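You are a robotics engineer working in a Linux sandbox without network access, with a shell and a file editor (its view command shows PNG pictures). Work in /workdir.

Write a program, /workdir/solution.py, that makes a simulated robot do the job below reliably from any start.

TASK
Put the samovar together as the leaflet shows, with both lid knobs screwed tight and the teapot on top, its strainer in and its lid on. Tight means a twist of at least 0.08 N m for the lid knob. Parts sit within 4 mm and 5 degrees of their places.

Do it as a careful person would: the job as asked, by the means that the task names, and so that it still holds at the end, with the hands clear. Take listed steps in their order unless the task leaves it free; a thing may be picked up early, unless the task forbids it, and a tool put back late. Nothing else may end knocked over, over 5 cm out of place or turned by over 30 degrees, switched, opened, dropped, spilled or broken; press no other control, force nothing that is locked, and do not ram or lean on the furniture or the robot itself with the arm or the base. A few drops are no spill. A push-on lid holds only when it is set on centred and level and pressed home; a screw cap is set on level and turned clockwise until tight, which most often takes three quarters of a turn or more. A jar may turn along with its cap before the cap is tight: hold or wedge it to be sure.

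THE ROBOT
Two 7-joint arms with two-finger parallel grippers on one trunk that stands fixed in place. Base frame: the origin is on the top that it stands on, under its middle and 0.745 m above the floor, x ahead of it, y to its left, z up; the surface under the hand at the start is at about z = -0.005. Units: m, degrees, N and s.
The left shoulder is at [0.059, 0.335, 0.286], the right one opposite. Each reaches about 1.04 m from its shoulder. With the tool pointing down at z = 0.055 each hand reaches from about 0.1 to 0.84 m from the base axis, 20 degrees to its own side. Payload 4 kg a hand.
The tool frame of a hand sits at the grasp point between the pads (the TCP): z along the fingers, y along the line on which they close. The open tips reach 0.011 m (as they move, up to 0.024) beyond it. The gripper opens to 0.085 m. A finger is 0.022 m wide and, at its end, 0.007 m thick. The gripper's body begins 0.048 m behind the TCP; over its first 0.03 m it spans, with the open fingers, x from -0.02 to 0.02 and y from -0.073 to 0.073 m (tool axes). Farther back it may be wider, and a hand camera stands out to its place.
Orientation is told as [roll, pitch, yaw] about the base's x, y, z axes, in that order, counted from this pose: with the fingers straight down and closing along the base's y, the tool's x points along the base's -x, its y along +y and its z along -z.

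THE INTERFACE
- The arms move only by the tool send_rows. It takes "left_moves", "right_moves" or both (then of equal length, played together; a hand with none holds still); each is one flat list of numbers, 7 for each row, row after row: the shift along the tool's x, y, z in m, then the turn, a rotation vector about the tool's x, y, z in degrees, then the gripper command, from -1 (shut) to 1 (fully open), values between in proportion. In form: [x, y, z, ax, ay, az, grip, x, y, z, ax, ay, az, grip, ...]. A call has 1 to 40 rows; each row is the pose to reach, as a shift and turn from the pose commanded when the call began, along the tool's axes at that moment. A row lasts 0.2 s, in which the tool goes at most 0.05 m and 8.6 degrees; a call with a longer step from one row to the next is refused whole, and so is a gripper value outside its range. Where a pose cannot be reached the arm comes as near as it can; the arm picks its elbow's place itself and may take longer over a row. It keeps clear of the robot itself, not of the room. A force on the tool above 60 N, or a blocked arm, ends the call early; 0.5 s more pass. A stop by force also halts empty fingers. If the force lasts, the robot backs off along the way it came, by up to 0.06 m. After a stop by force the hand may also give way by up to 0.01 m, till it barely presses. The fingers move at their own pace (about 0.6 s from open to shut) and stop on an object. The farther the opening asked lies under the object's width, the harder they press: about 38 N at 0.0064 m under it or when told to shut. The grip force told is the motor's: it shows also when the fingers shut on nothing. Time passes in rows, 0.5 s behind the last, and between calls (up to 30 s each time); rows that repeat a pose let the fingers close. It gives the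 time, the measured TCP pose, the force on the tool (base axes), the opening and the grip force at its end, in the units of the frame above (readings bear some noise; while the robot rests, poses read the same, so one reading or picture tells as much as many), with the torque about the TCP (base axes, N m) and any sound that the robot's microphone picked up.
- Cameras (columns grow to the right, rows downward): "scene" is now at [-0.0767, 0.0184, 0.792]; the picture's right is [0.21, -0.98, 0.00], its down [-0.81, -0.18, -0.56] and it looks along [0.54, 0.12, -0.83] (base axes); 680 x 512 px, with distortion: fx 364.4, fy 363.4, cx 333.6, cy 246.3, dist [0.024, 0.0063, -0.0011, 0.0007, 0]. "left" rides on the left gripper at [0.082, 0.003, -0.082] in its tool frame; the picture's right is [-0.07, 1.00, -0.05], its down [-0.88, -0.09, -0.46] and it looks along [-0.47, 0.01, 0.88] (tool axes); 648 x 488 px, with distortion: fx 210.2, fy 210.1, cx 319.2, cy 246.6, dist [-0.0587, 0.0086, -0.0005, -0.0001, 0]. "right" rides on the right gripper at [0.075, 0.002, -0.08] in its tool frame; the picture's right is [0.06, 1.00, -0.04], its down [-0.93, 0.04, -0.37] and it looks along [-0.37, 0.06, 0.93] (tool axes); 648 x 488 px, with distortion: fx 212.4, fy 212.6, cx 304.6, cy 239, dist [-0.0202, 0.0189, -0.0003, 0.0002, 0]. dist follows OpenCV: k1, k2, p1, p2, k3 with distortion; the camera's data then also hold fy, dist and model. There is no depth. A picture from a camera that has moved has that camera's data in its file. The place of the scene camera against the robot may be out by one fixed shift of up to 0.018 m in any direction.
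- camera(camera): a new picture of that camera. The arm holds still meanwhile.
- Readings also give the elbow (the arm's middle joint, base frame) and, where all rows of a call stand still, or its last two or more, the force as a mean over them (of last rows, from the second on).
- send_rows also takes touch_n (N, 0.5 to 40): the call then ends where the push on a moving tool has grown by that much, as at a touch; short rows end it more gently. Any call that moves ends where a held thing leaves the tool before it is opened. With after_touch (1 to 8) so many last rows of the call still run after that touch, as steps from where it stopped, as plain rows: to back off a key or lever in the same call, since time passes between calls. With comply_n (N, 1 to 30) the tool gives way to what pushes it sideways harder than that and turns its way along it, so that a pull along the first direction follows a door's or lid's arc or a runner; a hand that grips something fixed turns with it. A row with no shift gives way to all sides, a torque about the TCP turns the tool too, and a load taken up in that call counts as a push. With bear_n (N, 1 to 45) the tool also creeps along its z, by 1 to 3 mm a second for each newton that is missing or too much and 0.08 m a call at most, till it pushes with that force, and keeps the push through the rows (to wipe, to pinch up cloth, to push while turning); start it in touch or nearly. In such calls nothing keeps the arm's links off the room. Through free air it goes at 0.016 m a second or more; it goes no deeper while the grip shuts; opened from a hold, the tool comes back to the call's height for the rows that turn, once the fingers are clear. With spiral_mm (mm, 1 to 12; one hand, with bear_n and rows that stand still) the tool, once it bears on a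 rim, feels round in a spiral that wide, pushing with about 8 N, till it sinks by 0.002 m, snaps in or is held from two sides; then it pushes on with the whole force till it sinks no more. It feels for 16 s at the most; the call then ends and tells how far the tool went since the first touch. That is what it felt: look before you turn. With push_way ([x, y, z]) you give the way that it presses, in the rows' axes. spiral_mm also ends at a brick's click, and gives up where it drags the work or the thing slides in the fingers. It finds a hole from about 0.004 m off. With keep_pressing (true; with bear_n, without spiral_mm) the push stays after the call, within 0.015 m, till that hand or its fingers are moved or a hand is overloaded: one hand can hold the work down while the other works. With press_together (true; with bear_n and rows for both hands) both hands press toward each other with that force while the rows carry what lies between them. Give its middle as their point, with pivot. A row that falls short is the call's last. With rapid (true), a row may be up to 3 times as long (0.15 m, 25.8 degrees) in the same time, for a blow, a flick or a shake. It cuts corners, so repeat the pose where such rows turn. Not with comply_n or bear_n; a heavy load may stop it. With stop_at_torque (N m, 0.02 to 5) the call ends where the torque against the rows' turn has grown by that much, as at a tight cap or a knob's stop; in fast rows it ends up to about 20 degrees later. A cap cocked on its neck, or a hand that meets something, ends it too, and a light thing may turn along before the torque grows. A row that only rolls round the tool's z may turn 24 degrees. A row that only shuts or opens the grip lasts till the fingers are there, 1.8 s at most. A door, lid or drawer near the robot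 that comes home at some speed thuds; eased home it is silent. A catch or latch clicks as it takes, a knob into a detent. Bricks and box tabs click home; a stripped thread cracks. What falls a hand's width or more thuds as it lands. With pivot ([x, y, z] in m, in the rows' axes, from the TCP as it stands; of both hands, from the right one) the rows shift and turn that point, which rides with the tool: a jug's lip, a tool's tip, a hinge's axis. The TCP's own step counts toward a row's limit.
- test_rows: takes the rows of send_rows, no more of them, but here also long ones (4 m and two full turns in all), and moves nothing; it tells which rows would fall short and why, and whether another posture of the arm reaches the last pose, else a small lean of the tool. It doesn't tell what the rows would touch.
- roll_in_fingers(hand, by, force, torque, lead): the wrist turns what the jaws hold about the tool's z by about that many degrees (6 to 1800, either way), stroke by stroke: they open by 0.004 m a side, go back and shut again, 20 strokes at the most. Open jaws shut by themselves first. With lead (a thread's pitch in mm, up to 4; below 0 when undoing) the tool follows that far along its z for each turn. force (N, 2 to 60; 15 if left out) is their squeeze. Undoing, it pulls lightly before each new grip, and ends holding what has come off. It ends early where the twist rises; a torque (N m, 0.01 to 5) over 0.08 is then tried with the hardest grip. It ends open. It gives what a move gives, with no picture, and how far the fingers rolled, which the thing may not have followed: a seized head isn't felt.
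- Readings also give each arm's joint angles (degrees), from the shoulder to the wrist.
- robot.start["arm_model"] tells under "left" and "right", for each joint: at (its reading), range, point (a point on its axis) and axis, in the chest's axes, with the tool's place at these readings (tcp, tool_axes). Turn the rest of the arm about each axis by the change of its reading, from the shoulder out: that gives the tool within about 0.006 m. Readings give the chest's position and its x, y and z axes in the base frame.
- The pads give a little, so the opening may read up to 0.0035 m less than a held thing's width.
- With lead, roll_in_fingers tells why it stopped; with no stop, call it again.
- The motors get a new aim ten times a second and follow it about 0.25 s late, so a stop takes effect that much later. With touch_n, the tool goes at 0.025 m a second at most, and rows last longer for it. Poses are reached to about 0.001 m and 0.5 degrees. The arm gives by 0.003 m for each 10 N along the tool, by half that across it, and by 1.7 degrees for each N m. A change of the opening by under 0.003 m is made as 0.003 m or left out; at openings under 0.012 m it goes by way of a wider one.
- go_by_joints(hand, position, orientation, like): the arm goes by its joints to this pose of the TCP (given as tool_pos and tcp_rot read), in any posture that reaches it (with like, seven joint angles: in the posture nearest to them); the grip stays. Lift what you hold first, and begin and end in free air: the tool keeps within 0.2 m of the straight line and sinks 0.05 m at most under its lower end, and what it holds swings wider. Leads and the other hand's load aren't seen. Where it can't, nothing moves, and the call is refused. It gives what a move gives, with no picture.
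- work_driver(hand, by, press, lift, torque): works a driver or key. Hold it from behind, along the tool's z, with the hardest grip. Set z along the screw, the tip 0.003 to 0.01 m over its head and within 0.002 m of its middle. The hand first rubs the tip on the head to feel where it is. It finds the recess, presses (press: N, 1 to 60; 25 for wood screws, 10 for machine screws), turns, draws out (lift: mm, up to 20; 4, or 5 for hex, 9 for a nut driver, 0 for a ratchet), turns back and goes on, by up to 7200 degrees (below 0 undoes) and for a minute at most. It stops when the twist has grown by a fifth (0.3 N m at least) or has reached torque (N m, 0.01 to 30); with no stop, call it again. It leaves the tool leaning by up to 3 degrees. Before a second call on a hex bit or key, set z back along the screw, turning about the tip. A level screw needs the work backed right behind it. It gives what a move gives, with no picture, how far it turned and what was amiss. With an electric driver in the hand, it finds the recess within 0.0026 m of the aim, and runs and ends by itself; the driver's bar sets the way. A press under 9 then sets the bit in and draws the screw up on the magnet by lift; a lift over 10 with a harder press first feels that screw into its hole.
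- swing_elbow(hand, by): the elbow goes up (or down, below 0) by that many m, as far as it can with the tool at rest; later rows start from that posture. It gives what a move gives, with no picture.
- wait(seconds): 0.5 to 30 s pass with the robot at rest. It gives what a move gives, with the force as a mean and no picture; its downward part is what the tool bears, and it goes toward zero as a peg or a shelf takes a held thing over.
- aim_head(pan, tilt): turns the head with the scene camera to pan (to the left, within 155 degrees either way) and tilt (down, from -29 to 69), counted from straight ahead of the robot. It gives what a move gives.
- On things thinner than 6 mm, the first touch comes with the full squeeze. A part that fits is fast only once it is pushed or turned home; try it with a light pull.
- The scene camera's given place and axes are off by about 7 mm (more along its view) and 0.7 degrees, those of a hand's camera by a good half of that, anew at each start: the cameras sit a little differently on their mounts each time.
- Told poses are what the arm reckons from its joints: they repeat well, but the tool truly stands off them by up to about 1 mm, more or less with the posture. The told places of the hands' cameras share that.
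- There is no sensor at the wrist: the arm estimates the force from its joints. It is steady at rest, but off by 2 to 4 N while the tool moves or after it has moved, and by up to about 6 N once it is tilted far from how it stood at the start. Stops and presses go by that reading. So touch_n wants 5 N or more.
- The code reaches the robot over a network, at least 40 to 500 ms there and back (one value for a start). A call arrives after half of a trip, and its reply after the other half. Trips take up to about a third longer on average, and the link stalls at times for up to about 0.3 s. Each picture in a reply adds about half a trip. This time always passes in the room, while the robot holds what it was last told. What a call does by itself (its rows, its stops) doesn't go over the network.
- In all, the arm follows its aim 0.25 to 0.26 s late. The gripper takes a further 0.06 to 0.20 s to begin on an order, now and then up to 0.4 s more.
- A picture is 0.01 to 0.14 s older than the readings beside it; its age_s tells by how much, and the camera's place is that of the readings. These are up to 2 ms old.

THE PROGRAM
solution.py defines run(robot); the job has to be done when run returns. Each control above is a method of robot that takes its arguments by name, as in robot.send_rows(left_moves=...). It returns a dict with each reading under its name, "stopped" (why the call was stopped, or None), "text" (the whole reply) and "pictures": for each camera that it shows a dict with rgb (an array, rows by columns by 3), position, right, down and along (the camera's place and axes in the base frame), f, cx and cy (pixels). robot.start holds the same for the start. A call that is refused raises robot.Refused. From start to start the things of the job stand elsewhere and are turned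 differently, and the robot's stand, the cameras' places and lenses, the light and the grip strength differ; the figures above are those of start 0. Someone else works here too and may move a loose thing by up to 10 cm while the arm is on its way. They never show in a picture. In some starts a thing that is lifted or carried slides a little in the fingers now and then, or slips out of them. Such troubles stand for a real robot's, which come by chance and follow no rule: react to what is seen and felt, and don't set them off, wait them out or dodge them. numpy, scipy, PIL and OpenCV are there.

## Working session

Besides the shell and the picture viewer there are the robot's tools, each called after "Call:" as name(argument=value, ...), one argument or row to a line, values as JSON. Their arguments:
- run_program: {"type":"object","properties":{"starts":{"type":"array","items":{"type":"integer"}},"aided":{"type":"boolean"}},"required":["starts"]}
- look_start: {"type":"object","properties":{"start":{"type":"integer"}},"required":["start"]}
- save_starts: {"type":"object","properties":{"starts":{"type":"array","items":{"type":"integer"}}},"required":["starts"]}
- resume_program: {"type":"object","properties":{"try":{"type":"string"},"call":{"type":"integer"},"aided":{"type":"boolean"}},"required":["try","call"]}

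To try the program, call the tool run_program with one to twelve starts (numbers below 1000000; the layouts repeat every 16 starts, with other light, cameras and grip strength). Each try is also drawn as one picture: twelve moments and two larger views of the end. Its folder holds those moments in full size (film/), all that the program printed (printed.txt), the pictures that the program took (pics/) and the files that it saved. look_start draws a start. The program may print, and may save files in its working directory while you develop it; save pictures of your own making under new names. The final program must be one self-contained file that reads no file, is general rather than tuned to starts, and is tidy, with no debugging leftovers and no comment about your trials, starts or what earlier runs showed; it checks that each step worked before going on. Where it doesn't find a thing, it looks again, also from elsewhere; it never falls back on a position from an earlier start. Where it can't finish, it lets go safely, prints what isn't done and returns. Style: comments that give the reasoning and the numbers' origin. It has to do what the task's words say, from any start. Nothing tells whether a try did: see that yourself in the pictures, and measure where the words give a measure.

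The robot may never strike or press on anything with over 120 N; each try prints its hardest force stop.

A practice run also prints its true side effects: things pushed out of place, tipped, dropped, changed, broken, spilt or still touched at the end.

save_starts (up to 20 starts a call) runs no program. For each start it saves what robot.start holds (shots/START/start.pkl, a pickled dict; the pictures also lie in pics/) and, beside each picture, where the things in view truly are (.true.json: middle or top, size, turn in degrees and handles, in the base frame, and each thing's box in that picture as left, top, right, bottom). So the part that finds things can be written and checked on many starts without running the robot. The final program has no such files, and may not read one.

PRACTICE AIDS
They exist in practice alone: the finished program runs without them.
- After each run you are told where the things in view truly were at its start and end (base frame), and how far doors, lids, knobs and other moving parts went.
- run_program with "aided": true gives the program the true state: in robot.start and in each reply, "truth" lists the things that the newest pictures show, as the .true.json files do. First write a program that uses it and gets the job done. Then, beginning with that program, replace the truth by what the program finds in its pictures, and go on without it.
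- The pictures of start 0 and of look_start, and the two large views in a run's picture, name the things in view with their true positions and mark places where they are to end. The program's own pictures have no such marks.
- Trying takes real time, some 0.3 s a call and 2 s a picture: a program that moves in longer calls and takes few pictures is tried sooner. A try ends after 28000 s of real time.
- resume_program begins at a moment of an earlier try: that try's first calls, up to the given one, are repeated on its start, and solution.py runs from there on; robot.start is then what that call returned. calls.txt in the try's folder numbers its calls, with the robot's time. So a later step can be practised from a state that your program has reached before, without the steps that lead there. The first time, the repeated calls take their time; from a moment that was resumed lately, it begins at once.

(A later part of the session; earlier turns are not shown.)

```bash
cd /workdir; cat dev/harness.py dev/build.py dev/dry.py dev/fake.py; wc runs/020*/log.txt
```

```text
# ---- development harness (not part of the final program) ----
import pickle, time, base64, zlib, traceback
np.set_printoptions(precision=4, suppress=True, linewidth=200)
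_LOG=open('log.txt','w'); _CALLS=open('replies.pkl','wb'); _S=dict(n=0,t=0.0,truth={},job=None,depth=0,pics=0)
NAMES={'body':'samovar body','lid':'samovar lid','teapot':'dotted teapot','crown':'samovar crown','strainer':'tea strainer','leaflet':'samovar leaflet'}
def log(*a): print(f"{_S['n']:4d} {_S['t']:6.1f}"+' '*_S['depth'],*a,file=_LOG,flush=True)
_print=print
def print(*a,**k):
    _print(*a,**k)
    if 'file' not in k: log('PRINT',*a)
def _true_pose(t):
    p=shift(*t['centre'])@turn(z=t['yaw'])@turn(y=-t['tilt'])@shift(z=-t['size'][2]/2)
    return p@shift(y={'samovar body':0.0355,'samovar leaflet':-0.0965}.get(t['name'],0))
def err(kind,P):
    ts=_S['truth'].get(NAMES.get(kind.name,kind.name))
    if P is None: return 'None'
    if not ts: return f'{carry(P,kind.middle)} tilt {tilt_of(P):.1f}'
    mid=lambda t:carry(_true_pose(t),kind.middle)
    t=min(ts,key=lambda t:np.linalg.norm(mid(t)-carry(P,kind.middle)))
    return f"err{((carry(P,kind.middle)-mid(t))*1000).round(1)} tilt {tilt_of(P):.1f}/{t['tilt']}"+(f" yaw {wrap(heading(P[:,0])-t['yaw'],kind.period):.1f}" if kind.period else '')
class Logged:
    def __init__(s,robot):
        s.r=robot; s.Refused=robot.Refused; s.start=robot.start; s.note('start',{},robot.start)
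    def note(s,name,kw,r):
        slim={k:v for k,v in r.items() if k!='pictures'}
        slim['pictures']={c:{**p,'rgb':cv2.imencode('.png',np.asarray(p['rgb'],np.uint8),[cv2.IMWRITE_PNG_COMPRESSION,1])[1]} for c,p in (r.get('pictures') or {}).items()}
        pickle.dump((_S['n'],name,kw,slim),_CALLS); _CALLS.flush(); _S['t']=r.get('t',_S['t'])
        seen={}
        for t in r.get('truth') or []: seen.setdefault(t['name'],[]).append(t)
        if name=='camera': _S['truth'].update(seen)
        if r.get('stopped') or r.get('heard'): log('!',name,(r.get('stopped') or '')[:150],r.get('heard') or '',r.get('fingers rolled',''))
    def __getattr__(s,name):
        def call(**kw):
            _S['n']+=1; r=getattr(s.r,name)(**kw); s.note(name,kw,r); return r
        return call
def _state(j):
    ix=lambda t:j.scene.things.index(t)
    return dict(n=_S['n'],mounts=j.mounts,board=j.scene.board,tints=j.scene.tints,poses=[t.pose for t in j.scene.things],built=[ix(t) for t in j.built],tight=[ix(t) for t in getattr(j,'tight',[])],
                busy=j.busy and j.busy.name,arms=[(a.aim,a.asked,a.held and ix(a.held),a.hold,a.width) for a in j.arms])
def _restore(j,st):
    j.mounts=st['mounts']; sc=Scene(st['board'],[],j.fixtures()); sc.tints=st['tints']; j.scene=sc; j.seats=seats_of(sc)
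    for t,p in zip(sc.things,st['poses']): t.pose=p
    j.built=[sc.things[i] for i in st['built']]; j.tight=[sc.things[i] for i in st['tight']]; j.busy=next((a for a in j.arms if a.name==st['busy']),None)
    for a,(aim,asked,held,hold,width) in zip(j.arms,st['arms']): a.aim,a.asked,a.held,a.hold,a.width=aim,asked,held and sc.things[held],hold,width
    _S['n']=st['n']
def _word(x):
    if isinstance(x,Arm): return x.name
    if isinstance(x,Thing): return x.kind.name
    if isinstance(x,Grasp): return f'grasp(w{x.width} tilt {lean_of(x.pose):.0f})'
    if isinstance(x,Plan): return f'plan({x.worth:.0f} {x.arm.name} {_word(x.grasp)} to {x.goal[:3,3].round(3)} tilt {tilt_of(x.goal):.0f})'
    if isinstance(x,(tuple,list)): return ' '.join(map(_word,x))
    if isinstance(x,(float,np.floating)): return f'{x:.4f}'
    return str(x) if isinstance(x,(bool,int,str,np.bool_)) else ''
_lk=likeness
def likeness(*a,**k):
    _S['like']=_lk(*a,**k); return _S['like']
def _trace(name,after=None):
    f=getattr(Job,name,None)
    if f is None: return
    def g(j,*a,**k):
        if name in('advance','true_up'): pickle.dump(_state(j),open(f"state{_S['n']:04d}.pkl",'wb')); log('==',name,_word(a))
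        t0=time.process_time(); _S['like']=-1; pre=a[0].hold if name=='check_hold' else None
        try: r=f(j,*a,**k)
        except Trouble as e: log(name,_word(a),'TROUBLE',e,'like %.2f'%_S['like']); raise
        if name not in('advance',): log(name,_word(a),'->',_word(r),after(j,*a,**({'pre':pre} if pre is not None else {})) if after else '',f'[{time.process_time()-t0:.0f}s]'*(time.process_time()-t0>3))
        return r
    setattr(Job,name,g)
_q=lambda a:f'q{(a.joints*a.signs).round().astype(int)} F{a.force}'
_trace('advance'); _trace('next_move'); _trace('recover'); _trace('true_up'); _trace('seek',lambda j,t:err(t.kind,t.pose))
_trace('get_bearings',lambda j:''.join(f'\n      {t.kind.name} {err(t.kind,t.pose)}' for t in j.scene.things))
_trace('study',lambda j,t,a:err(t.kind,t.pose)+' like %.2f'%_lk(t.views,t.kind.shape,t.pose,j.scene.others(t)))
_trace('refit',lambda j,t,v,f:err(t.kind,t.pose)+' like %.2f'%_lk(v,t.kind.shape,t.pose,j.scene.others(t)))
_trace('study_samovar',lambda j,a,p:'base '+err(j.seats[p].base.kind,j.seats[p].base.pose)+' misfits '+' '.join('%.2f'%j.misfit(t) for t in j.built))
_trace('confirm',lambda j,a,t:'like %.2f '%_S['like']+_q(a))
_trace('close_on',lambda j,a,t,g:f'{a.opening}')
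_trace('check_hold',lambda j,a,pre:err(a.held.kind,a.pose@a.hold)+' like %.2f'%_S['like']+f' moved {((carry(a.hold,a.held.kind.middle)-carry(pre,a.held.kind.middle))*1000).round(1)} {turn_of(a.hold@inverse(pre)).round(1)}')
_trace('lower',lambda j,a,g,h:f'off {((a.pose@a.hold-g)[:2,3]*1000).round(1)} '+_q(a))
_trace('screw',lambda j,a,*r:_q(a)+f' z {a.pose[2,3]:.4f}')
_run=run
def run(robot):
    t0=time.time(); robot=Logged(robot)
    if RESUME:
        Job.get_bearings=lambda j:_restore(j,pickle.loads(zlib.decompress(base64.b64decode(RESUME))))
    try: _run(robot)
    except Exception: log(traceback.format_exc()); _print(traceback.format_exc()[-600:])
    log('END real %.0f s, cpu %.0f s'%(time.time()-t0,time.process_time()))
"""build.py [final | STATEFILE]"""
import glob,sys,base64,zlib
src='\n\n\n'.join(open(f).read().strip('\n') for f in sorted(glob.glob('/workdir/src/*.py')))+'\n'
arg=sys.argv[1] if len(sys.argv)>1 else None
if arg!='final':
    src+='\nRESUME=%r\n'%(base64.b64encode(zlib.compress(open(arg,'rb').read())) if arg else None)+open('/workdir/dev/harness.py').read()
open('/workdir/solution.py','w').write(src); print(len(src.splitlines()),'lines')
"""Planning alone, on a kinematic robot with perfect sight: dry.py START..."""
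exec(open('/workdir/dev/lab.py').read())
from fake import Fake
import traceback
def dry(n,change=None,only=None):
    F=Fake(n); j=Job(F); out=[]
    F.roll_in_fingers=lambda **k:{**F.r,'stopped':'twist'}
    F.swing_elbow=F.go_by_joints=lambda **k:F.r
    B,tints,P=load(f'/workdir/data/scene{n}.pkl')
    for a in j.arms: j.park(a)
    j.look=lambda arm=None:types.SimpleNamespace(camera=arm and arm.name)
    if not only: out.append(f'{len(j.survey(B))}v')
    sc=j.scene=Scene(B,[],j.fixtures()); j.seats=seats_of(sc)
    for t,p in zip(sc.things,P): t.pose=p
    sc.pin_down=lambda t,v:True
    j.refit=j.confirm=j.check_hold=lambda *a:None
    globals()['fit']=lambda v,s,p,*a:p
    def close_on(a,t,g): a.grip(g.width)
    j.close_on=close_on
    pick=j.pick
    def logged(a,t,g,c): out.append(f'{t.kind.name[:3]+t.kind.name[-1]}:{a.name[0]}{lean_of(t.pose@g.pose):.0f}/{lean_of(g.pose):.0f}'+'w'*(g.cost>5)); pick(a,t,g,c)
    j.pick=logged; t0=time.time()
    for k,part in enumerate(j.seats):
        try:
            if only and k not in only: raise StopIteration
            if change: change(j,part)
            for _ in range(5):
                if part not in j.built: j.advance(part)
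            if part not in j.built: raise Trouble('loops')
        except StopIteration: pass
        except Trouble as e: out.append(f'<{e}>'); [setattr(a,'held',None) for a in j.arms]
        if part not in j.built: part.pose=j.due(part); j.built.append(part)
    return f'{F.r["t"]:.0f}s cpu{time.time()-t0:.0f} '+' '.join(out)
if __name__=='__main__':
    for n in map(int,sys.argv[1:]): print(n,dry(n),flush=True)
import pickle,sys,json,numpy as np
sys.path.insert(0,'/workdir'); sys.path.insert(0,'/workdir/dev')
from scipy.spatial.transform import Rotation as Rot
import base
class Fake:
    class Refused(Exception): pass
    def __init__(s,n):
        s.start=pickle.load(open(f'/workdir/shots/{n}/start.pkl','rb')); s.r=dict(s.start)
        import tools
        s.start['truth']=s.r['truth']=[t for v in tools.truth(n).values() for t in v]
    def send_rows(s,left_moves=None,right_moves=None,**kw):
        h='left' if left_moves else 'right'; rows=np.reshape(left_moves or right_moves,(-1,7))
        p=np.array(s.r[h+'_tool_pos']); R=base.rpy2R(s.r[h+'_tcp_rot'])
        prev=np.zeros(7)
        for r in rows:
            assert np.linalg.norm(r[:3]-prev[:3])<0.05
            prev=r
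        s.r=dict(s.r); p=p+R@r[:3]; R=R@Rot.from_rotvec(r[3:6],degrees=True).as_matrix()
        s.r[h+'_tool_pos']=list(p.round(4).tolist()); s.r[h+'_tcp_rot']=base.R2rpy(R).round(2).tolist(); s.r[h+'_gripper_width']=float((r[6]+1)*0.0425)
        q=base.posture(h,p,R)
        if q is not None: s.r[h+'_joint angles']=list(q)
        s.r['t']+=0.2*len(rows)+0.7
        return s.r
    def camera(s,camera): return s.r
  199  3244 17935 runs/020_start1/log.txt
  196  3129 17267 runs/020_start14/log.txt
  395  6373 35202 total
```

```bash
cd /workdir; cat runs/020_start1/log.txt
```

```text
  30   73.4 get_bearings  ->  
      body err[ 0.1 -0.3 -1.6] tilt 0.3/0 yaw 0.4
      leaflet err[ 0.9 -0.5 -0.9] tilt 1.7/0 yaw 0.0
      lid err[-0.3  0.4 -0.7] tilt 0.2/0 yaw -0.0
      teapot err[-0.6  0.8 -0.5] tilt 0.0/0 yaw -0.4
      crown err[-0.2  0.7 -0.8] tilt 0.3/0
      wooden block err[ 0.5  1.1 -0.8] tilt 0.3/0
      teapot lid err[-0.4  1.   0.7] tilt 0.1/0
      strainer err[ 0.9 -0.5  0.2] tilt 0.6/0
      tap handle err[0.2 0.6 0.8] tilt 0.6/0 yaw 0.6
      lid knob err[ 0.1  0.2 -0.1] tilt 90.2/90
      lid knob err[ 0.3  0.2 -0.6] tilt 90.0/90 [37s]
  30   73.4 == advance tap handle
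  30   73.4 next_move tap handle -> plan(103 right grasp(w0.0385 tilt 0) to [0.485 0.026 0.076] tilt 0) True  
  37  119.8 refit body    False ->  err[ 0.1 -0.7 -0.5] tilt 0.4/0 yaw 0.2 like 0.70 
  37  119.8 study_samovar right tap handle ->  base err[ 0.5 -0.7 -0.9] tilt 0.4/0 yaw 0.2 misfits  
  37  119.8 next_move tap handle -> plan(111 right grasp(w0.0385 tilt 0) to [0.486 0.026 0.077] tilt 0) True  
  41  128.2 study tap handle right ->  err[ 0.2 -0.2  1.1] tilt 0.1/0 yaw 0.3 like 0.77 
  41  128.2 next_move tap handle -> plan(112 right grasp(w0.0385 tilt 0) to [0.486 0.026 0.077] tilt 0) True  
  43  132.8 confirm right tap handle ->  like 0.73 q[ 42  56  21  52 -18  74  22] F[-0.9 -1.9  0. ] 
  45  136.5 confirm right tap handle ->  like 0.71 q[ 42  60  20  56 -19  67  23] F[ 0.  -0.3 -1.2] 
  46  138.6 close_on right tap handle grasp(w0.0385 tilt 0) ->  0.038 
  49  142.3 check_hold right ->  err[ 0.1 -0.3  1.5] tilt 0.2/0 yaw 0.4 like 0.70 moved [-0.4 -0.2  0.9] [-0.  -0.  -0.2] 
  52  148.6 ! send_rows stopped in row 12 (right hand): the force on the tool changed by as much as was asked; the commanded pose now lies on the row's line, as far along as   
  52  148.6 lower right  0.0200 -> 0.0006 off [-0.1 -0. ] q[ 26  45  26  76 -20  64   4] F[-1.6 -0.8 -0.2] 
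  58  156.8 refit body   False ->  err[-0.  -0.5 -0.6] tilt 0.5/0 yaw 0.4 like 0.69 
  58  156.8 refit tap handle   True ->  err[-0.7 -0.1  2.7] tilt 2.3/0 yaw -2.2 like 0.68 
  58  156.8 study_samovar right tap handle ->  base err[-0.  -0.5 -0.6] tilt 0.5/0 yaw 0.4 misfits 0.70 
  58  156.8 == advance lid
  58  156.8 next_move lid -> plan(121 right grasp(w0.048 tilt 0) to [ 0.407 -0.067  0.157] tilt 0) True  
  62  164.6 study lid right ->  err[-0.4 -0.1 -0.5] tilt 0.2/0 yaw 0.0 like 0.70 
  62  164.6 next_move lid -> plan(121 right grasp(w0.048 tilt 0) to [ 0.407 -0.067  0.157] tilt 0) True  
  64  169.0 confirm right lid ->  like 0.72 q[ 3 52  5 63 -4 65 40] F[-0.6  0.  -0.6] 
  66  172.7 confirm right lid ->  like 0.71 q[ 3 56  4 66 -4 58 40] F[-1.1  0.3 -0.3] 
  67  175.1 close_on right lid grasp(w0.048 tilt 0) ->  0.0475 
  70  181.2 check_hold right ->  err[ 0.4 -0.2 -0.1] tilt 0.2/0 yaw 0.7 like 0.68 moved [-0.3  0.3 -0.5] [-0.1  0.2 -0.6] 
  73  186.5 ! send_rows stopped in row 6 (right hand): the force on the tool changed by as much as was asked; the commanded pose now lies on the row's line, as far along as t  
  73  186.5 lower right  0.0070 -> 0.0004 off [ 0.3 -0.2] q[ 13  28  36  97 -18  61 -26] F[-0.1 -0.3 -2.2] 
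  79  194.9 refit body   False ->  err[ 0.6  0.3 -0.9] tilt 0.6/0 yaw 0.2 like 0.66 
  79  194.9 refit tap handle   False ->  err[-0.3  0.5  0.2] tilt 0.0/0 yaw 0.6 like 0.73 
  79  194.9 refit lid   True ->  err[-0.1 -0.1 -0.5] tilt 0.3/0 yaw -0.6 like 0.67 
  79  194.9 study_samovar right lid ->  base err[ 0.6  0.3 -0.9] tilt 0.6/0 yaw 0.2 misfits 0.15 0.27 
  79  194.9 == advance lid knob
  79  194.9 next_move lid knob -> plan(323 right grasp(w0.025 tilt 90) to [ 0.634 -0.193  0.017] tilt 90) False  [6s]
  83  209.0 study lid knob right ->  err[ 0.  -0.2  0.4] tilt 90.0/90 like 0.65 
  83  209.0 next_move lid knob -> plan(323 right grasp(w0.025 tilt 90) to [ 0.634 -0.193  0.017] tilt 90) False  [6s]
  85  218.4 confirm right lid knob ->  like 0.51 q[ 31  59  31  57 -28  71 -28] F[-2.3  0.1 -1.1] 
  87  222.1 confirm right lid knob ->  like 0.55 q[ 32  63  30  60 -29  64 -26] F[-0.9 -0.3  0.8] 
  88  224.2 close_on right lid knob grasp(w0.025 tilt 90) ->  0.0248 
  91  229.4 check_hold right ->  err[0.2 1.5 1.1] tilt 92.6/90 like 0.87 moved [ 0.3 -0.5 -1.1] [ 0.1  2.6 -0.3] 
  94  234.4 ! send_rows stopped in row 4 (right hand): the force on the tool changed by as much as was asked; the commanded pose now lies on the row's line, as far along as t  
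  94  234.4 lower right  0.0030 -> 0.0013 off [-0.  -0.3] q[ -2  58  30  73 -33  58 -55] F[-2.9 -2.2  0.7] 
  96  237.7 == advance lid knob
  96  237.7 next_move lid knob -> plan(200 right grasp(w0.025 tilt 45) to [ 0.634 -0.207  0.005] tilt 0) False  
 100  245.4 study lid knob right ->  err[0.4 1.2 0.7] tilt 90.0/90 like 0.81 
 100  245.4 next_move lid knob -> plan(200 right grasp(w0.025 tilt 45) to [ 0.634 -0.207  0.005] tilt 0) False  
 103  253.8 confirm right lid knob ->  like 0.72 q[-40  73  58  72 -11  58 -93] F[-1.5  0.   1. ] 
 105  257.5 confirm right lid knob ->  like 0.84 q[-36  76  56  75 -12  51 -92] F[-2.8 -0.5  0.1] 
 106  259.6 close_on right lid knob grasp(w0.025 tilt 45) ->  0.0248 
 110  268.3 check_hold right ->  err[ 0.3 -0.8 -0.1] tilt 0.2/1 like 0.92 moved [-1.4 -0.3 -0. ] [0.1 0.1 0.4] 
 113  273.0 lower right  0.0030 -> 0.0006 off [ 0.  -0.2] q[-28  57  27 102  65  23  44] F[-2.3 -1.5  4.6] 
 115  276.6 == advance lid knob
 115  276.6 next_move lid knob -> plan(122 right grasp(w0.025 tilt 0) to [ 0.361 -0.027  0.168] tilt 0) True  
 123  296.2 refit body    False ->  err[ 0.3 -0.2 -0.6] tilt 0.4/0 yaw 0.4 like 0.61 
 123  296.2 refit tap handle    False ->  err[-0.2  0.1  1.5] tilt 0.4/0 yaw -0.4 like 0.84 
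 123  296.2 refit lid    False ->  err[-0.5  0.3 -0.4] tilt 0.2/0 yaw 0.2 like 0.69 
 123  296.2 study_samovar right lid knob ->  base err[-0.8  0.3 -0.3] tilt 0.2/0 yaw 0.2 misfits 0.37 0.12 
 123  296.2 next_move lid knob -> plan(122 right grasp(w0.025 tilt 0) to [ 0.36  -0.027  0.168] tilt 0) True  
 127  305.6 study lid knob right ->  err[ 0.1 -0.4  0.9] tilt 0.0/0 like 0.89 
 127  305.6 next_move lid knob -> plan(122 right grasp(w0.025 tilt 0) to [ 0.36  -0.027  0.168] tilt 0) True  
 129  308.2 confirm right lid knob ->  like 0.94 q[11 48  1 71 -1 61 90] F[-1.7  0.5 -0.7] 
 131  311.9 confirm right lid knob ->  like 0.96 q[11 53  2 74 -2 53 91] F[-2.2  0.   0.7] 
 132  314.1 close_on right lid knob grasp(w0.025 tilt 0) ->  0.0248 
 135  322.1 close_on right lid knob grasp(w0.025 tilt 0) ->  0.0248 
 138  327.4 check_hold right ->  err[0.7 0.2 1. ] tilt 0.3/0 like 0.91 moved [ 0.7 -0.2  1.3] [ 0.3  0.  -0. ] 
 141  332.2 lower right  0.0080 -> 0.0007 off [0.5 0.3] q[ 26  24  27  98 -12  61  67] F[-1.9 -1.6  3.2] 
 171  426.6 ! send_rows stopped in row 20 (right hand): the torque grew by the amount asked; the commanded pose is now the measured one  
 172  438.2 ! roll_in_fingers the twist at the wrist rose to the torque asked for  2.0
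 172  438.2 screw right ->  q[ 26  24  27  98 -12  61  59] F[-2.4 -0.4 -0.5] z 0.2085 
 178  447.4 refit body   False ->  err[ 0.1  0.3 -1.2] tilt 0.3/0 yaw 0.4 like 0.61 
 178  447.4 refit tap handle   False ->  err[-0.5  0.3  1.3] tilt 0.1/0 yaw 0.2 like 0.76 
 178  447.4 refit lid   False ->  err[ 0.2  0.4 -0.4] tilt 0.1/0 yaw -0.5 like 0.69 
 178  447.4 refit lid knob   True ->  err[-0.5  0.6  0.3] tilt 1.5/0 like 0.71 
 178  447.4 study_samovar right lid knob ->  base err[ 0.2  0.4 -0.4] tilt 0.1/0 yaw 0.3 misfits 0.52 0.63 0.31 
 178  447.4 == advance lid knob
 178  447.4 next_move lid knob -> plan(328 right grasp(w0.025 tilt 90) to [ 0.637 -0.001  0.017] tilt 90) False  [6s]
 182  461.7 study lid knob right ->  err[ 0.1 -0.3  0.9] tilt 90.0/90 like 0.80 
 182  461.7 next_move lid knob -> plan(328 right grasp(w0.025 tilt 90) to [ 0.637 -0.001  0.017] tilt 90) False  [6s]
 184  472.8 confirm right lid knob ->  like 0.80 q[ 20  59  32  57 -28  71 -12] F[-1.7  0.3  0.1] 
 186  476.5 confirm right lid knob ->  like 0.81 q[ 20  63  30  60 -30  64 -11] F[-1.4 -0.8  0.1] 
 187  478.6 close_on right lid knob grasp(w0.025 tilt 90) ->  0.0248 
 190  481.9 check_hold right ->  err[-0.4  1.1  1.9] tilt 92.5/90 like 0.87 moved [-0.1  0.5 -1.5] [-0.2  2.5  0.4] 
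 193  486.6 lower right  0.0030 -> 0.0024 off [0.7 0.3] q[ 17  68  36  50 -36  72 -44] F[-2.3 -1.6  5. ] 
 195  490.3 == advance lid knob
 195  490.3 next_move lid knob -> plan(202 right grasp(w0.025 tilt 45) to [ 0.645 -0.1    0.005] tilt 0) False  
 199  497.3 study lid knob right ->  err[1.2 1.4 0.5] tilt 90.1/90 like 0.78 
 199  497.3 next_move lid knob -> plan(202 right grasp(w0.025 tilt 45) to [ 0.645 -0.1    0.005] tilt 0) False  
 201  503.8 confirm right lid knob ->  like 0.78 q[-24  76  66  76 -25  45 -70] F[-1.9 -1.3  1. ] 
 203  507.4 confirm right lid knob ->  like 0.87 q[-19  80  63  74 -26  40 -69] F[-2.2  0.4  1.7] 
 204  509.6 close_on right lid knob grasp(w0.025 tilt 45) ->  0.0248 
 208  518.2 check_hold right ->  err[-0.1 -0.3  0.5] tilt 0.8/0 like 0.85 moved [-0.5  0.1 -0.3] [-0.2  0.3  0.6] 
 211  522.9 lower right  0.0030 -> 0.0002 off [0.9 0.4] q[-23  63  42 101  60   4  53] F[-0.5 -1.4  3.6] 
 213  526.0 == advance lid knob
 213  526.0 next_move lid knob -> plan(123 right grasp(w0.025 tilt 0) to [ 0.454 -0.11   0.168] tilt 0) True  
 220  542.4 refit body    False ->  err[ 0.3  0.5 -2.3] tilt 0.6/0 yaw -0.0 like 0.62 
 220  542.4 refit tap handle    False ->  err[-0.2 -0.1  1. ] tilt 0.1/0 yaw 0.5 like 0.76 
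 220  542.4 refit lid    False ->  err[ 0.3  0.1 -0.6] tilt 0.1/0 yaw 0.1 like 0.70 
 220  542.4 refit lid knob    False ->  err[0.2 0.3 0.6] tilt 0.1/0 like 0.75 
 220  542.4 study_samovar right lid knob ->  base err[0.7 0.1 0. ] tilt 0.1/0 yaw -0.0 misfits 0.67 0.86 0.15 
 220  542.4 next_move lid knob -> plan(123 right grasp(w0.025 tilt 0) to [ 0.454 -0.11   0.168] tilt 0) True  
 224  550.9 study lid knob right ->  err[0.1 0.4 0.7] tilt 0.1/0 like 0.91 
 224  550.9 next_move lid knob -> plan(123 right grasp(w0.025 tilt 0) to [ 0.454 -0.11   0.168] tilt 0) True  
 226  553.6 confirm right lid knob ->  like 0.96 q[18 54  9 58 -8 68 89] F[-0.6 -1.7 -0.9] 
 228  557.3 confirm right lid knob ->  like 0.96 q[17 59  9 61 -9 61 90] F[-1.2 -1.3  1.3] 
 229  559.4 close_on right lid knob grasp(w0.025 tilt 0) ->  0.0248 
 232  565.6 close_on right lid knob grasp(w0.025 tilt 0) ->  0.0248 
 235  569.6 check_hold right ->  err[1.3 0.3 1.2] tilt 0.6/0 like 0.91 moved [ 1.  -0.6 -0.3] [ 0.5 -0.2 -0. ] 
 238  574.7 lower right  0.0080 -> 0.0002 off [0.3 0.1] q[ 11  27  27  93 -13  63  51] F[-2.4 -0.9  3.4] 
 268  667.1 ! send_rows stopped in row 17 (right hand): the torque grew by the amount asked; the commanded pose is now the measured one  
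 269  678.6 ! roll_in_fingers the twist at the wrist rose to the torque asked for  2.0
 269  678.6 screw right ->  q[ 10  28  29  93 -15  63  36] F[-1.  -1.  -0.5] z 0.2061 
 275  687.6 refit body   False ->  err[ 0.2  0.3 -3.1] tilt 0.6/0 yaw 0.3 like 0.65 
 275  687.6 refit tap handle   False ->  err[-0.4  0.3  0.6] tilt 0.1/0 yaw 0.4 like 0.72 
 275  687.6 refit lid   False ->  err[-0.4  0.  -0.5] tilt 0.0/0 yaw 0.9 like 0.76 
 275  687.6 refit lid knob   False ->  err[ 0.1 -0.4  1.5] tilt 0.0/0 like 0.80 
 275  687.6 refit lid knob   True ->  err[0.1 0.1 0.4] tilt 1.6/0 like 0.74 
 275  687.6 study_samovar right lid knob ->  base err[-0.4  0.  -0.5] tilt 0.0/0 yaw 0.1 misfits 0.73 0.85 0.52 0.32 
 275  687.6 == advance crown
 275  687.6 next_move crown -> plan(119 right grasp(w0.0045 tilt 0) to [ 0.407 -0.068  0.167] tilt 0) True  
 279  697.3 study crown right ->  err[ 0.3  0.4 -0.4] tilt 0.3/0 like 0.76 
 279  697.3 next_move crown -> plan(118 right grasp(w0.0045 tilt 0) to [ 0.407 -0.068  0.167] tilt 0) True  
 281  703.5 confirm right crown ->  like 0.86 q[ 41  56  37  61 -32  72 -10] F[-2.1 -0.2 -1.8] 
 283  707.3 confirm right crown ->  like 0.82 q[ 41  60  35  64 -33  65  -8] F[-2.2 -2.7 -0.3] 
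 284  709.4 close_on right crown grasp(w0.0045 tilt 0) ->  0.0052 
 287  714.2 check_hold right ->  err[-0.8  0.8 -0.2] tilt 0.5/0 like 0.77 moved [-0.8 -0.2  0.3] [ 0.2  0.5 -0.7] 
 290  721.1 lower right  0.0260 -> 0.0003 off [0.8 0.2] q[ 13  21  25  98 -10  64  36] F[-1.3 -2.3  0.8] 
 296  730.8 refit body   False ->  err[ 0.4  0.2 -1.5] tilt 0.4/0 yaw 0.4 like 0.65 
 296  730.8 refit tap handle   False ->  err[-0.1  0.2  1.1] tilt 0.1/0 yaw 0.2 like 0.72 
 296  730.8 refit lid   False ->  err[ 0.4 -0.1 -0.1] tilt 0.2/0 yaw 0.1 like 0.76 
 296  730.8 refit lid knob   False ->  err[ 0.5 -0.   2.7] tilt 0.0/0 like 0.70 
 296  730.8 refit lid knob   False ->  err[-1.  -0.9 -2.2] tilt 0.0/0 like 0.28 
 296  730.8 refit crown   True ->  err[ 0.  -0.3 -0.2] tilt 1.5/0 like 0.76 
 296  730.8 study_samovar right crown ->  base err[ 0.4 -0.1 -0.1] tilt 0.2/0 yaw -0.5 misfits 0.54 0.98 0.74 0.54 0.30 
 296  730.8 == advance teapot
 296  730.8 next_move teapot -> plan(121 right grasp(w0.0555 tilt 0) to [ 0.409 -0.068  0.202] tilt 0) True  
 300  738.5 study teapot right ->  err[-0.3  0.5  0.4] tilt 0.2/0 yaw -0.6 like 0.56 
 300  738.5 next_move teapot -> plan(121 right grasp(w0.0555 tilt 0) to [ 0.409 -0.068  0.202] tilt 0) True  
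 302  744.3 confirm right teapot ->  like 0.60 q[ 38  40  61 106 -40  60 -56] F[-1.3 -1.2  0.4] 
 304  748.2 confirm right teapot ->  like 0.59 q[ 41  45  55 110 -48  52 -50] F[-0.7 -1.4 -1.6] 
 305  750.4 close_on right teapot grasp(w0.0555 tilt 0) ->  0.056 
 309  759.4 check_hold right ->  err[ 1.2 -0.   0.8] tilt 1.0/0 yaw 0.0 like 0.50 moved [ 0.3 -0.3 -1.2] [ 0.1  1.1 -0.3] 
 312  765.6 ! send_rows stopped in row 10 (right hand): the force on the tool changed by as much as was asked; the commanded pose now lies on the row's line, as far along as   
 312  765.6 lower right  0.0160 -> 0.0017 off [ 0.4 -0.3] q[21 21 22 87 -7 75 53] F[-0.7 -3.  -3.1] 
 318  774.6 refit body   False ->  err[ 0.8  0.5 -0.9] tilt 0.3/0 yaw 0.5 like 0.64 
 318  774.6 refit tap handle   False ->  err[-0.3  0.3  1.2] tilt 0.1/0 yaw 0.1 like 0.66 
 318  774.6 refit lid   False ->  err[ 0.4 -0.  -0.4] tilt 0.1/0 yaw -0.4 like 0.73 
 318  774.6 refit lid knob   False ->  err[0.6 0.  5.6] tilt 0.0/0 like 0.72 
 318  774.6 refit lid knob   False ->  err[-1.3 -1.2 -2. ] tilt 0.0/0 like 0.50 
 318  774.6 refit crown   False ->  err[-3.   0.   4.6] tilt 0.2/0 like 0.67 
 318  774.6 refit teapot   True ->  err[ 0.8 -0.4  0.6] tilt 0.3/0 yaw -0.3 like 0.54 
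 318  774.6 study_samovar right teapot ->  base err[-3.   0.   4.6] tilt 0.2/0 misfits 0.39 1.04 1.53 0.45 1.40 1.24 
 318  774.6 == advance strainer
 318  774.6 next_move strainer -> plan(103 right grasp(w0.0535 tilt 15) to [ 0.408 -0.068  0.245] tilt 0) True  
 322  784.0 study strainer right ->  err[ 0.5 -0.4  1. ] tilt 0.1/0 like 0.76 
 322  784.0 next_move strainer -> plan(103 right grasp(w0.0535 tilt 15) to [ 0.408 -0.068  0.245] tilt 0) True  
 324  788.4 confirm right strainer ->  like 0.84 q[  8  60  17  48 -15  59  -1] F[-2.3 -1.2 -0.7] 
 326  792.1 confirm right strainer ->  like 0.85 q[  9  66  16  45 -15  56  -1] F[-1.  -1.3  0.5] 
 327  794.7 close_on right strainer grasp(w0.0535 tilt 15) ->  0.0536 
 330  800.3 check_hold right ->  err[-0.4  0.1 -0.1] tilt 0.2/0 like 0.79 moved [ 0.8 -0.2 -0.4] [-0.1  0.2 -0.2] 
 333  807.5 lower right  0.0300 -> -0.0004 off [1.  0.6] q[  7  10  31 101  -2  56 -13] F[-2.6  0.1  3.5] 
 339  817.0 refit body   False ->  err[ 0.5  0.4 -1.2] tilt 0.4/0 yaw 0.2 like 0.67 
 339  817.0 refit tap handle   False ->  err[-0.4  0.6  0.3] tilt 0.1/0 yaw 1.0 like 0.71 
 339  817.0 refit lid   False ->  err[ 0.1 -0.2 -0.8] tilt 0.2/0 yaw -0.6 like 0.72 
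 339  817.0 refit lid knob   False ->  err[ 0.1 -0.4 -0. ] tilt 0.0/0 like 0.83 
 339  817.0 refit lid knob   False ->  err[-0.6  0.6 -2.3] tilt 0.1/0 like 0.70 
 339  817.0 refit crown   False ->  err[-1.8  0.6  3.6] tilt 0.1/0 like 0.68 
 339  817.0 refit teapot   False ->  err[ 0.1 -0.5  1.1] tilt 0.2/0 yaw -0.3 like 0.53 
 339  817.0 refit strainer   True ->  err[0.3 0.5 1.1] tilt 0.7/0 like 0.81 
 339  817.0 study_samovar right strainer ->  base err[ 0.1 -0.5  1.1] tilt 0.2/0 yaw -0.3 misfits 0.15 0.77 0.20 0.42 1.14 0.81 0.32 
 339  817.0 == advance teapot lid
 339  817.0 next_move teapot lid -> plan(118 right grasp(w0.0145 tilt 0) to [ 0.408 -0.067  0.276] tilt 0) True  
 343  828.4 study teapot lid right ->  err[-0.1  0.5  0.8] tilt 0.1/0 like 0.87 
 343  828.4 next_move teapot lid -> plan(118 right grasp(w0.0145 tilt 0) to [ 0.408 -0.067  0.276] tilt 0) True  
 345  836.9 confirm right teapot lid ->  like 0.85 q[ 62  50  29  74 -25  62  80] F[-1.6 -1.2  1.9] 
 347  840.6 confirm right teapot lid ->  like 0.77 q[ 62  54  27  77 -26  55  82] F[ 0.6 -1.7 -0.3] 
 348  842.7 close_on right teapot lid grasp(w0.0145 tilt 0) ->  0.0144 
 351  848.4 check_hold right ->  err[0.6 0.5 0.4] tilt 1.4/1 like 0.72 moved [-0.2  0.2  0.5] [-0.4 -1.2 -0. ] 
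 354  853.2 lower right  0.0070 -> 0.0002 off [-0.2  0.6] q[  7  22  43  83 -14  79  15] F[-0.9 -0.5  4.7] 
 360  862.9 refit body   False ->  err[ 0.3  0.2 -1.2] tilt 0.3/0 yaw 0.6 like 0.64 
 360  862.9 refit tap handle   False ->  err[-0.4  0.4  0.6] tilt 0.0/0 yaw 0.4 like 0.68 
 360  862.9 refit lid   False ->  err[ 0.1 -0.2 -0.8] tilt 0.1/0 yaw 0.4 like 0.76 
 360  862.9 refit lid knob   False ->  err[ 0.4 -0.   0.8] tilt 0.1/0 like 0.82 
 360  862.9 refit lid knob   False ->  err[-1.   1.5 -0.7] tilt 0.1/0 like 0.61 
 360  862.9 refit crown   False ->  err[-0.1 -1.8 -1.4] tilt 0.1/0 like 0.73 
 360  862.9 refit teapot   False ->  err[-0.2 -0.4  0.4] tilt 0.1/0 yaw -0.5 like 0.51 
 360  862.9 refit strainer   False ->  err[-0.2 -0.1 -1.8] tilt 0.1/0 like 0.68 
 360  862.9 refit teapot lid   True ->  err[-0.1  0.1  0.6] tilt 0.2/0 like 0.72 
 360  862.9 study_samovar right teapot lid ->  base err[-0.2 -0.1 -1.8] tilt 0.1/0 misfits 0.39 0.85 0.40 0.45 0.48 0.59 0.69 0.78 
 362  870.6 END real 1237 s, cpu 105 s
```

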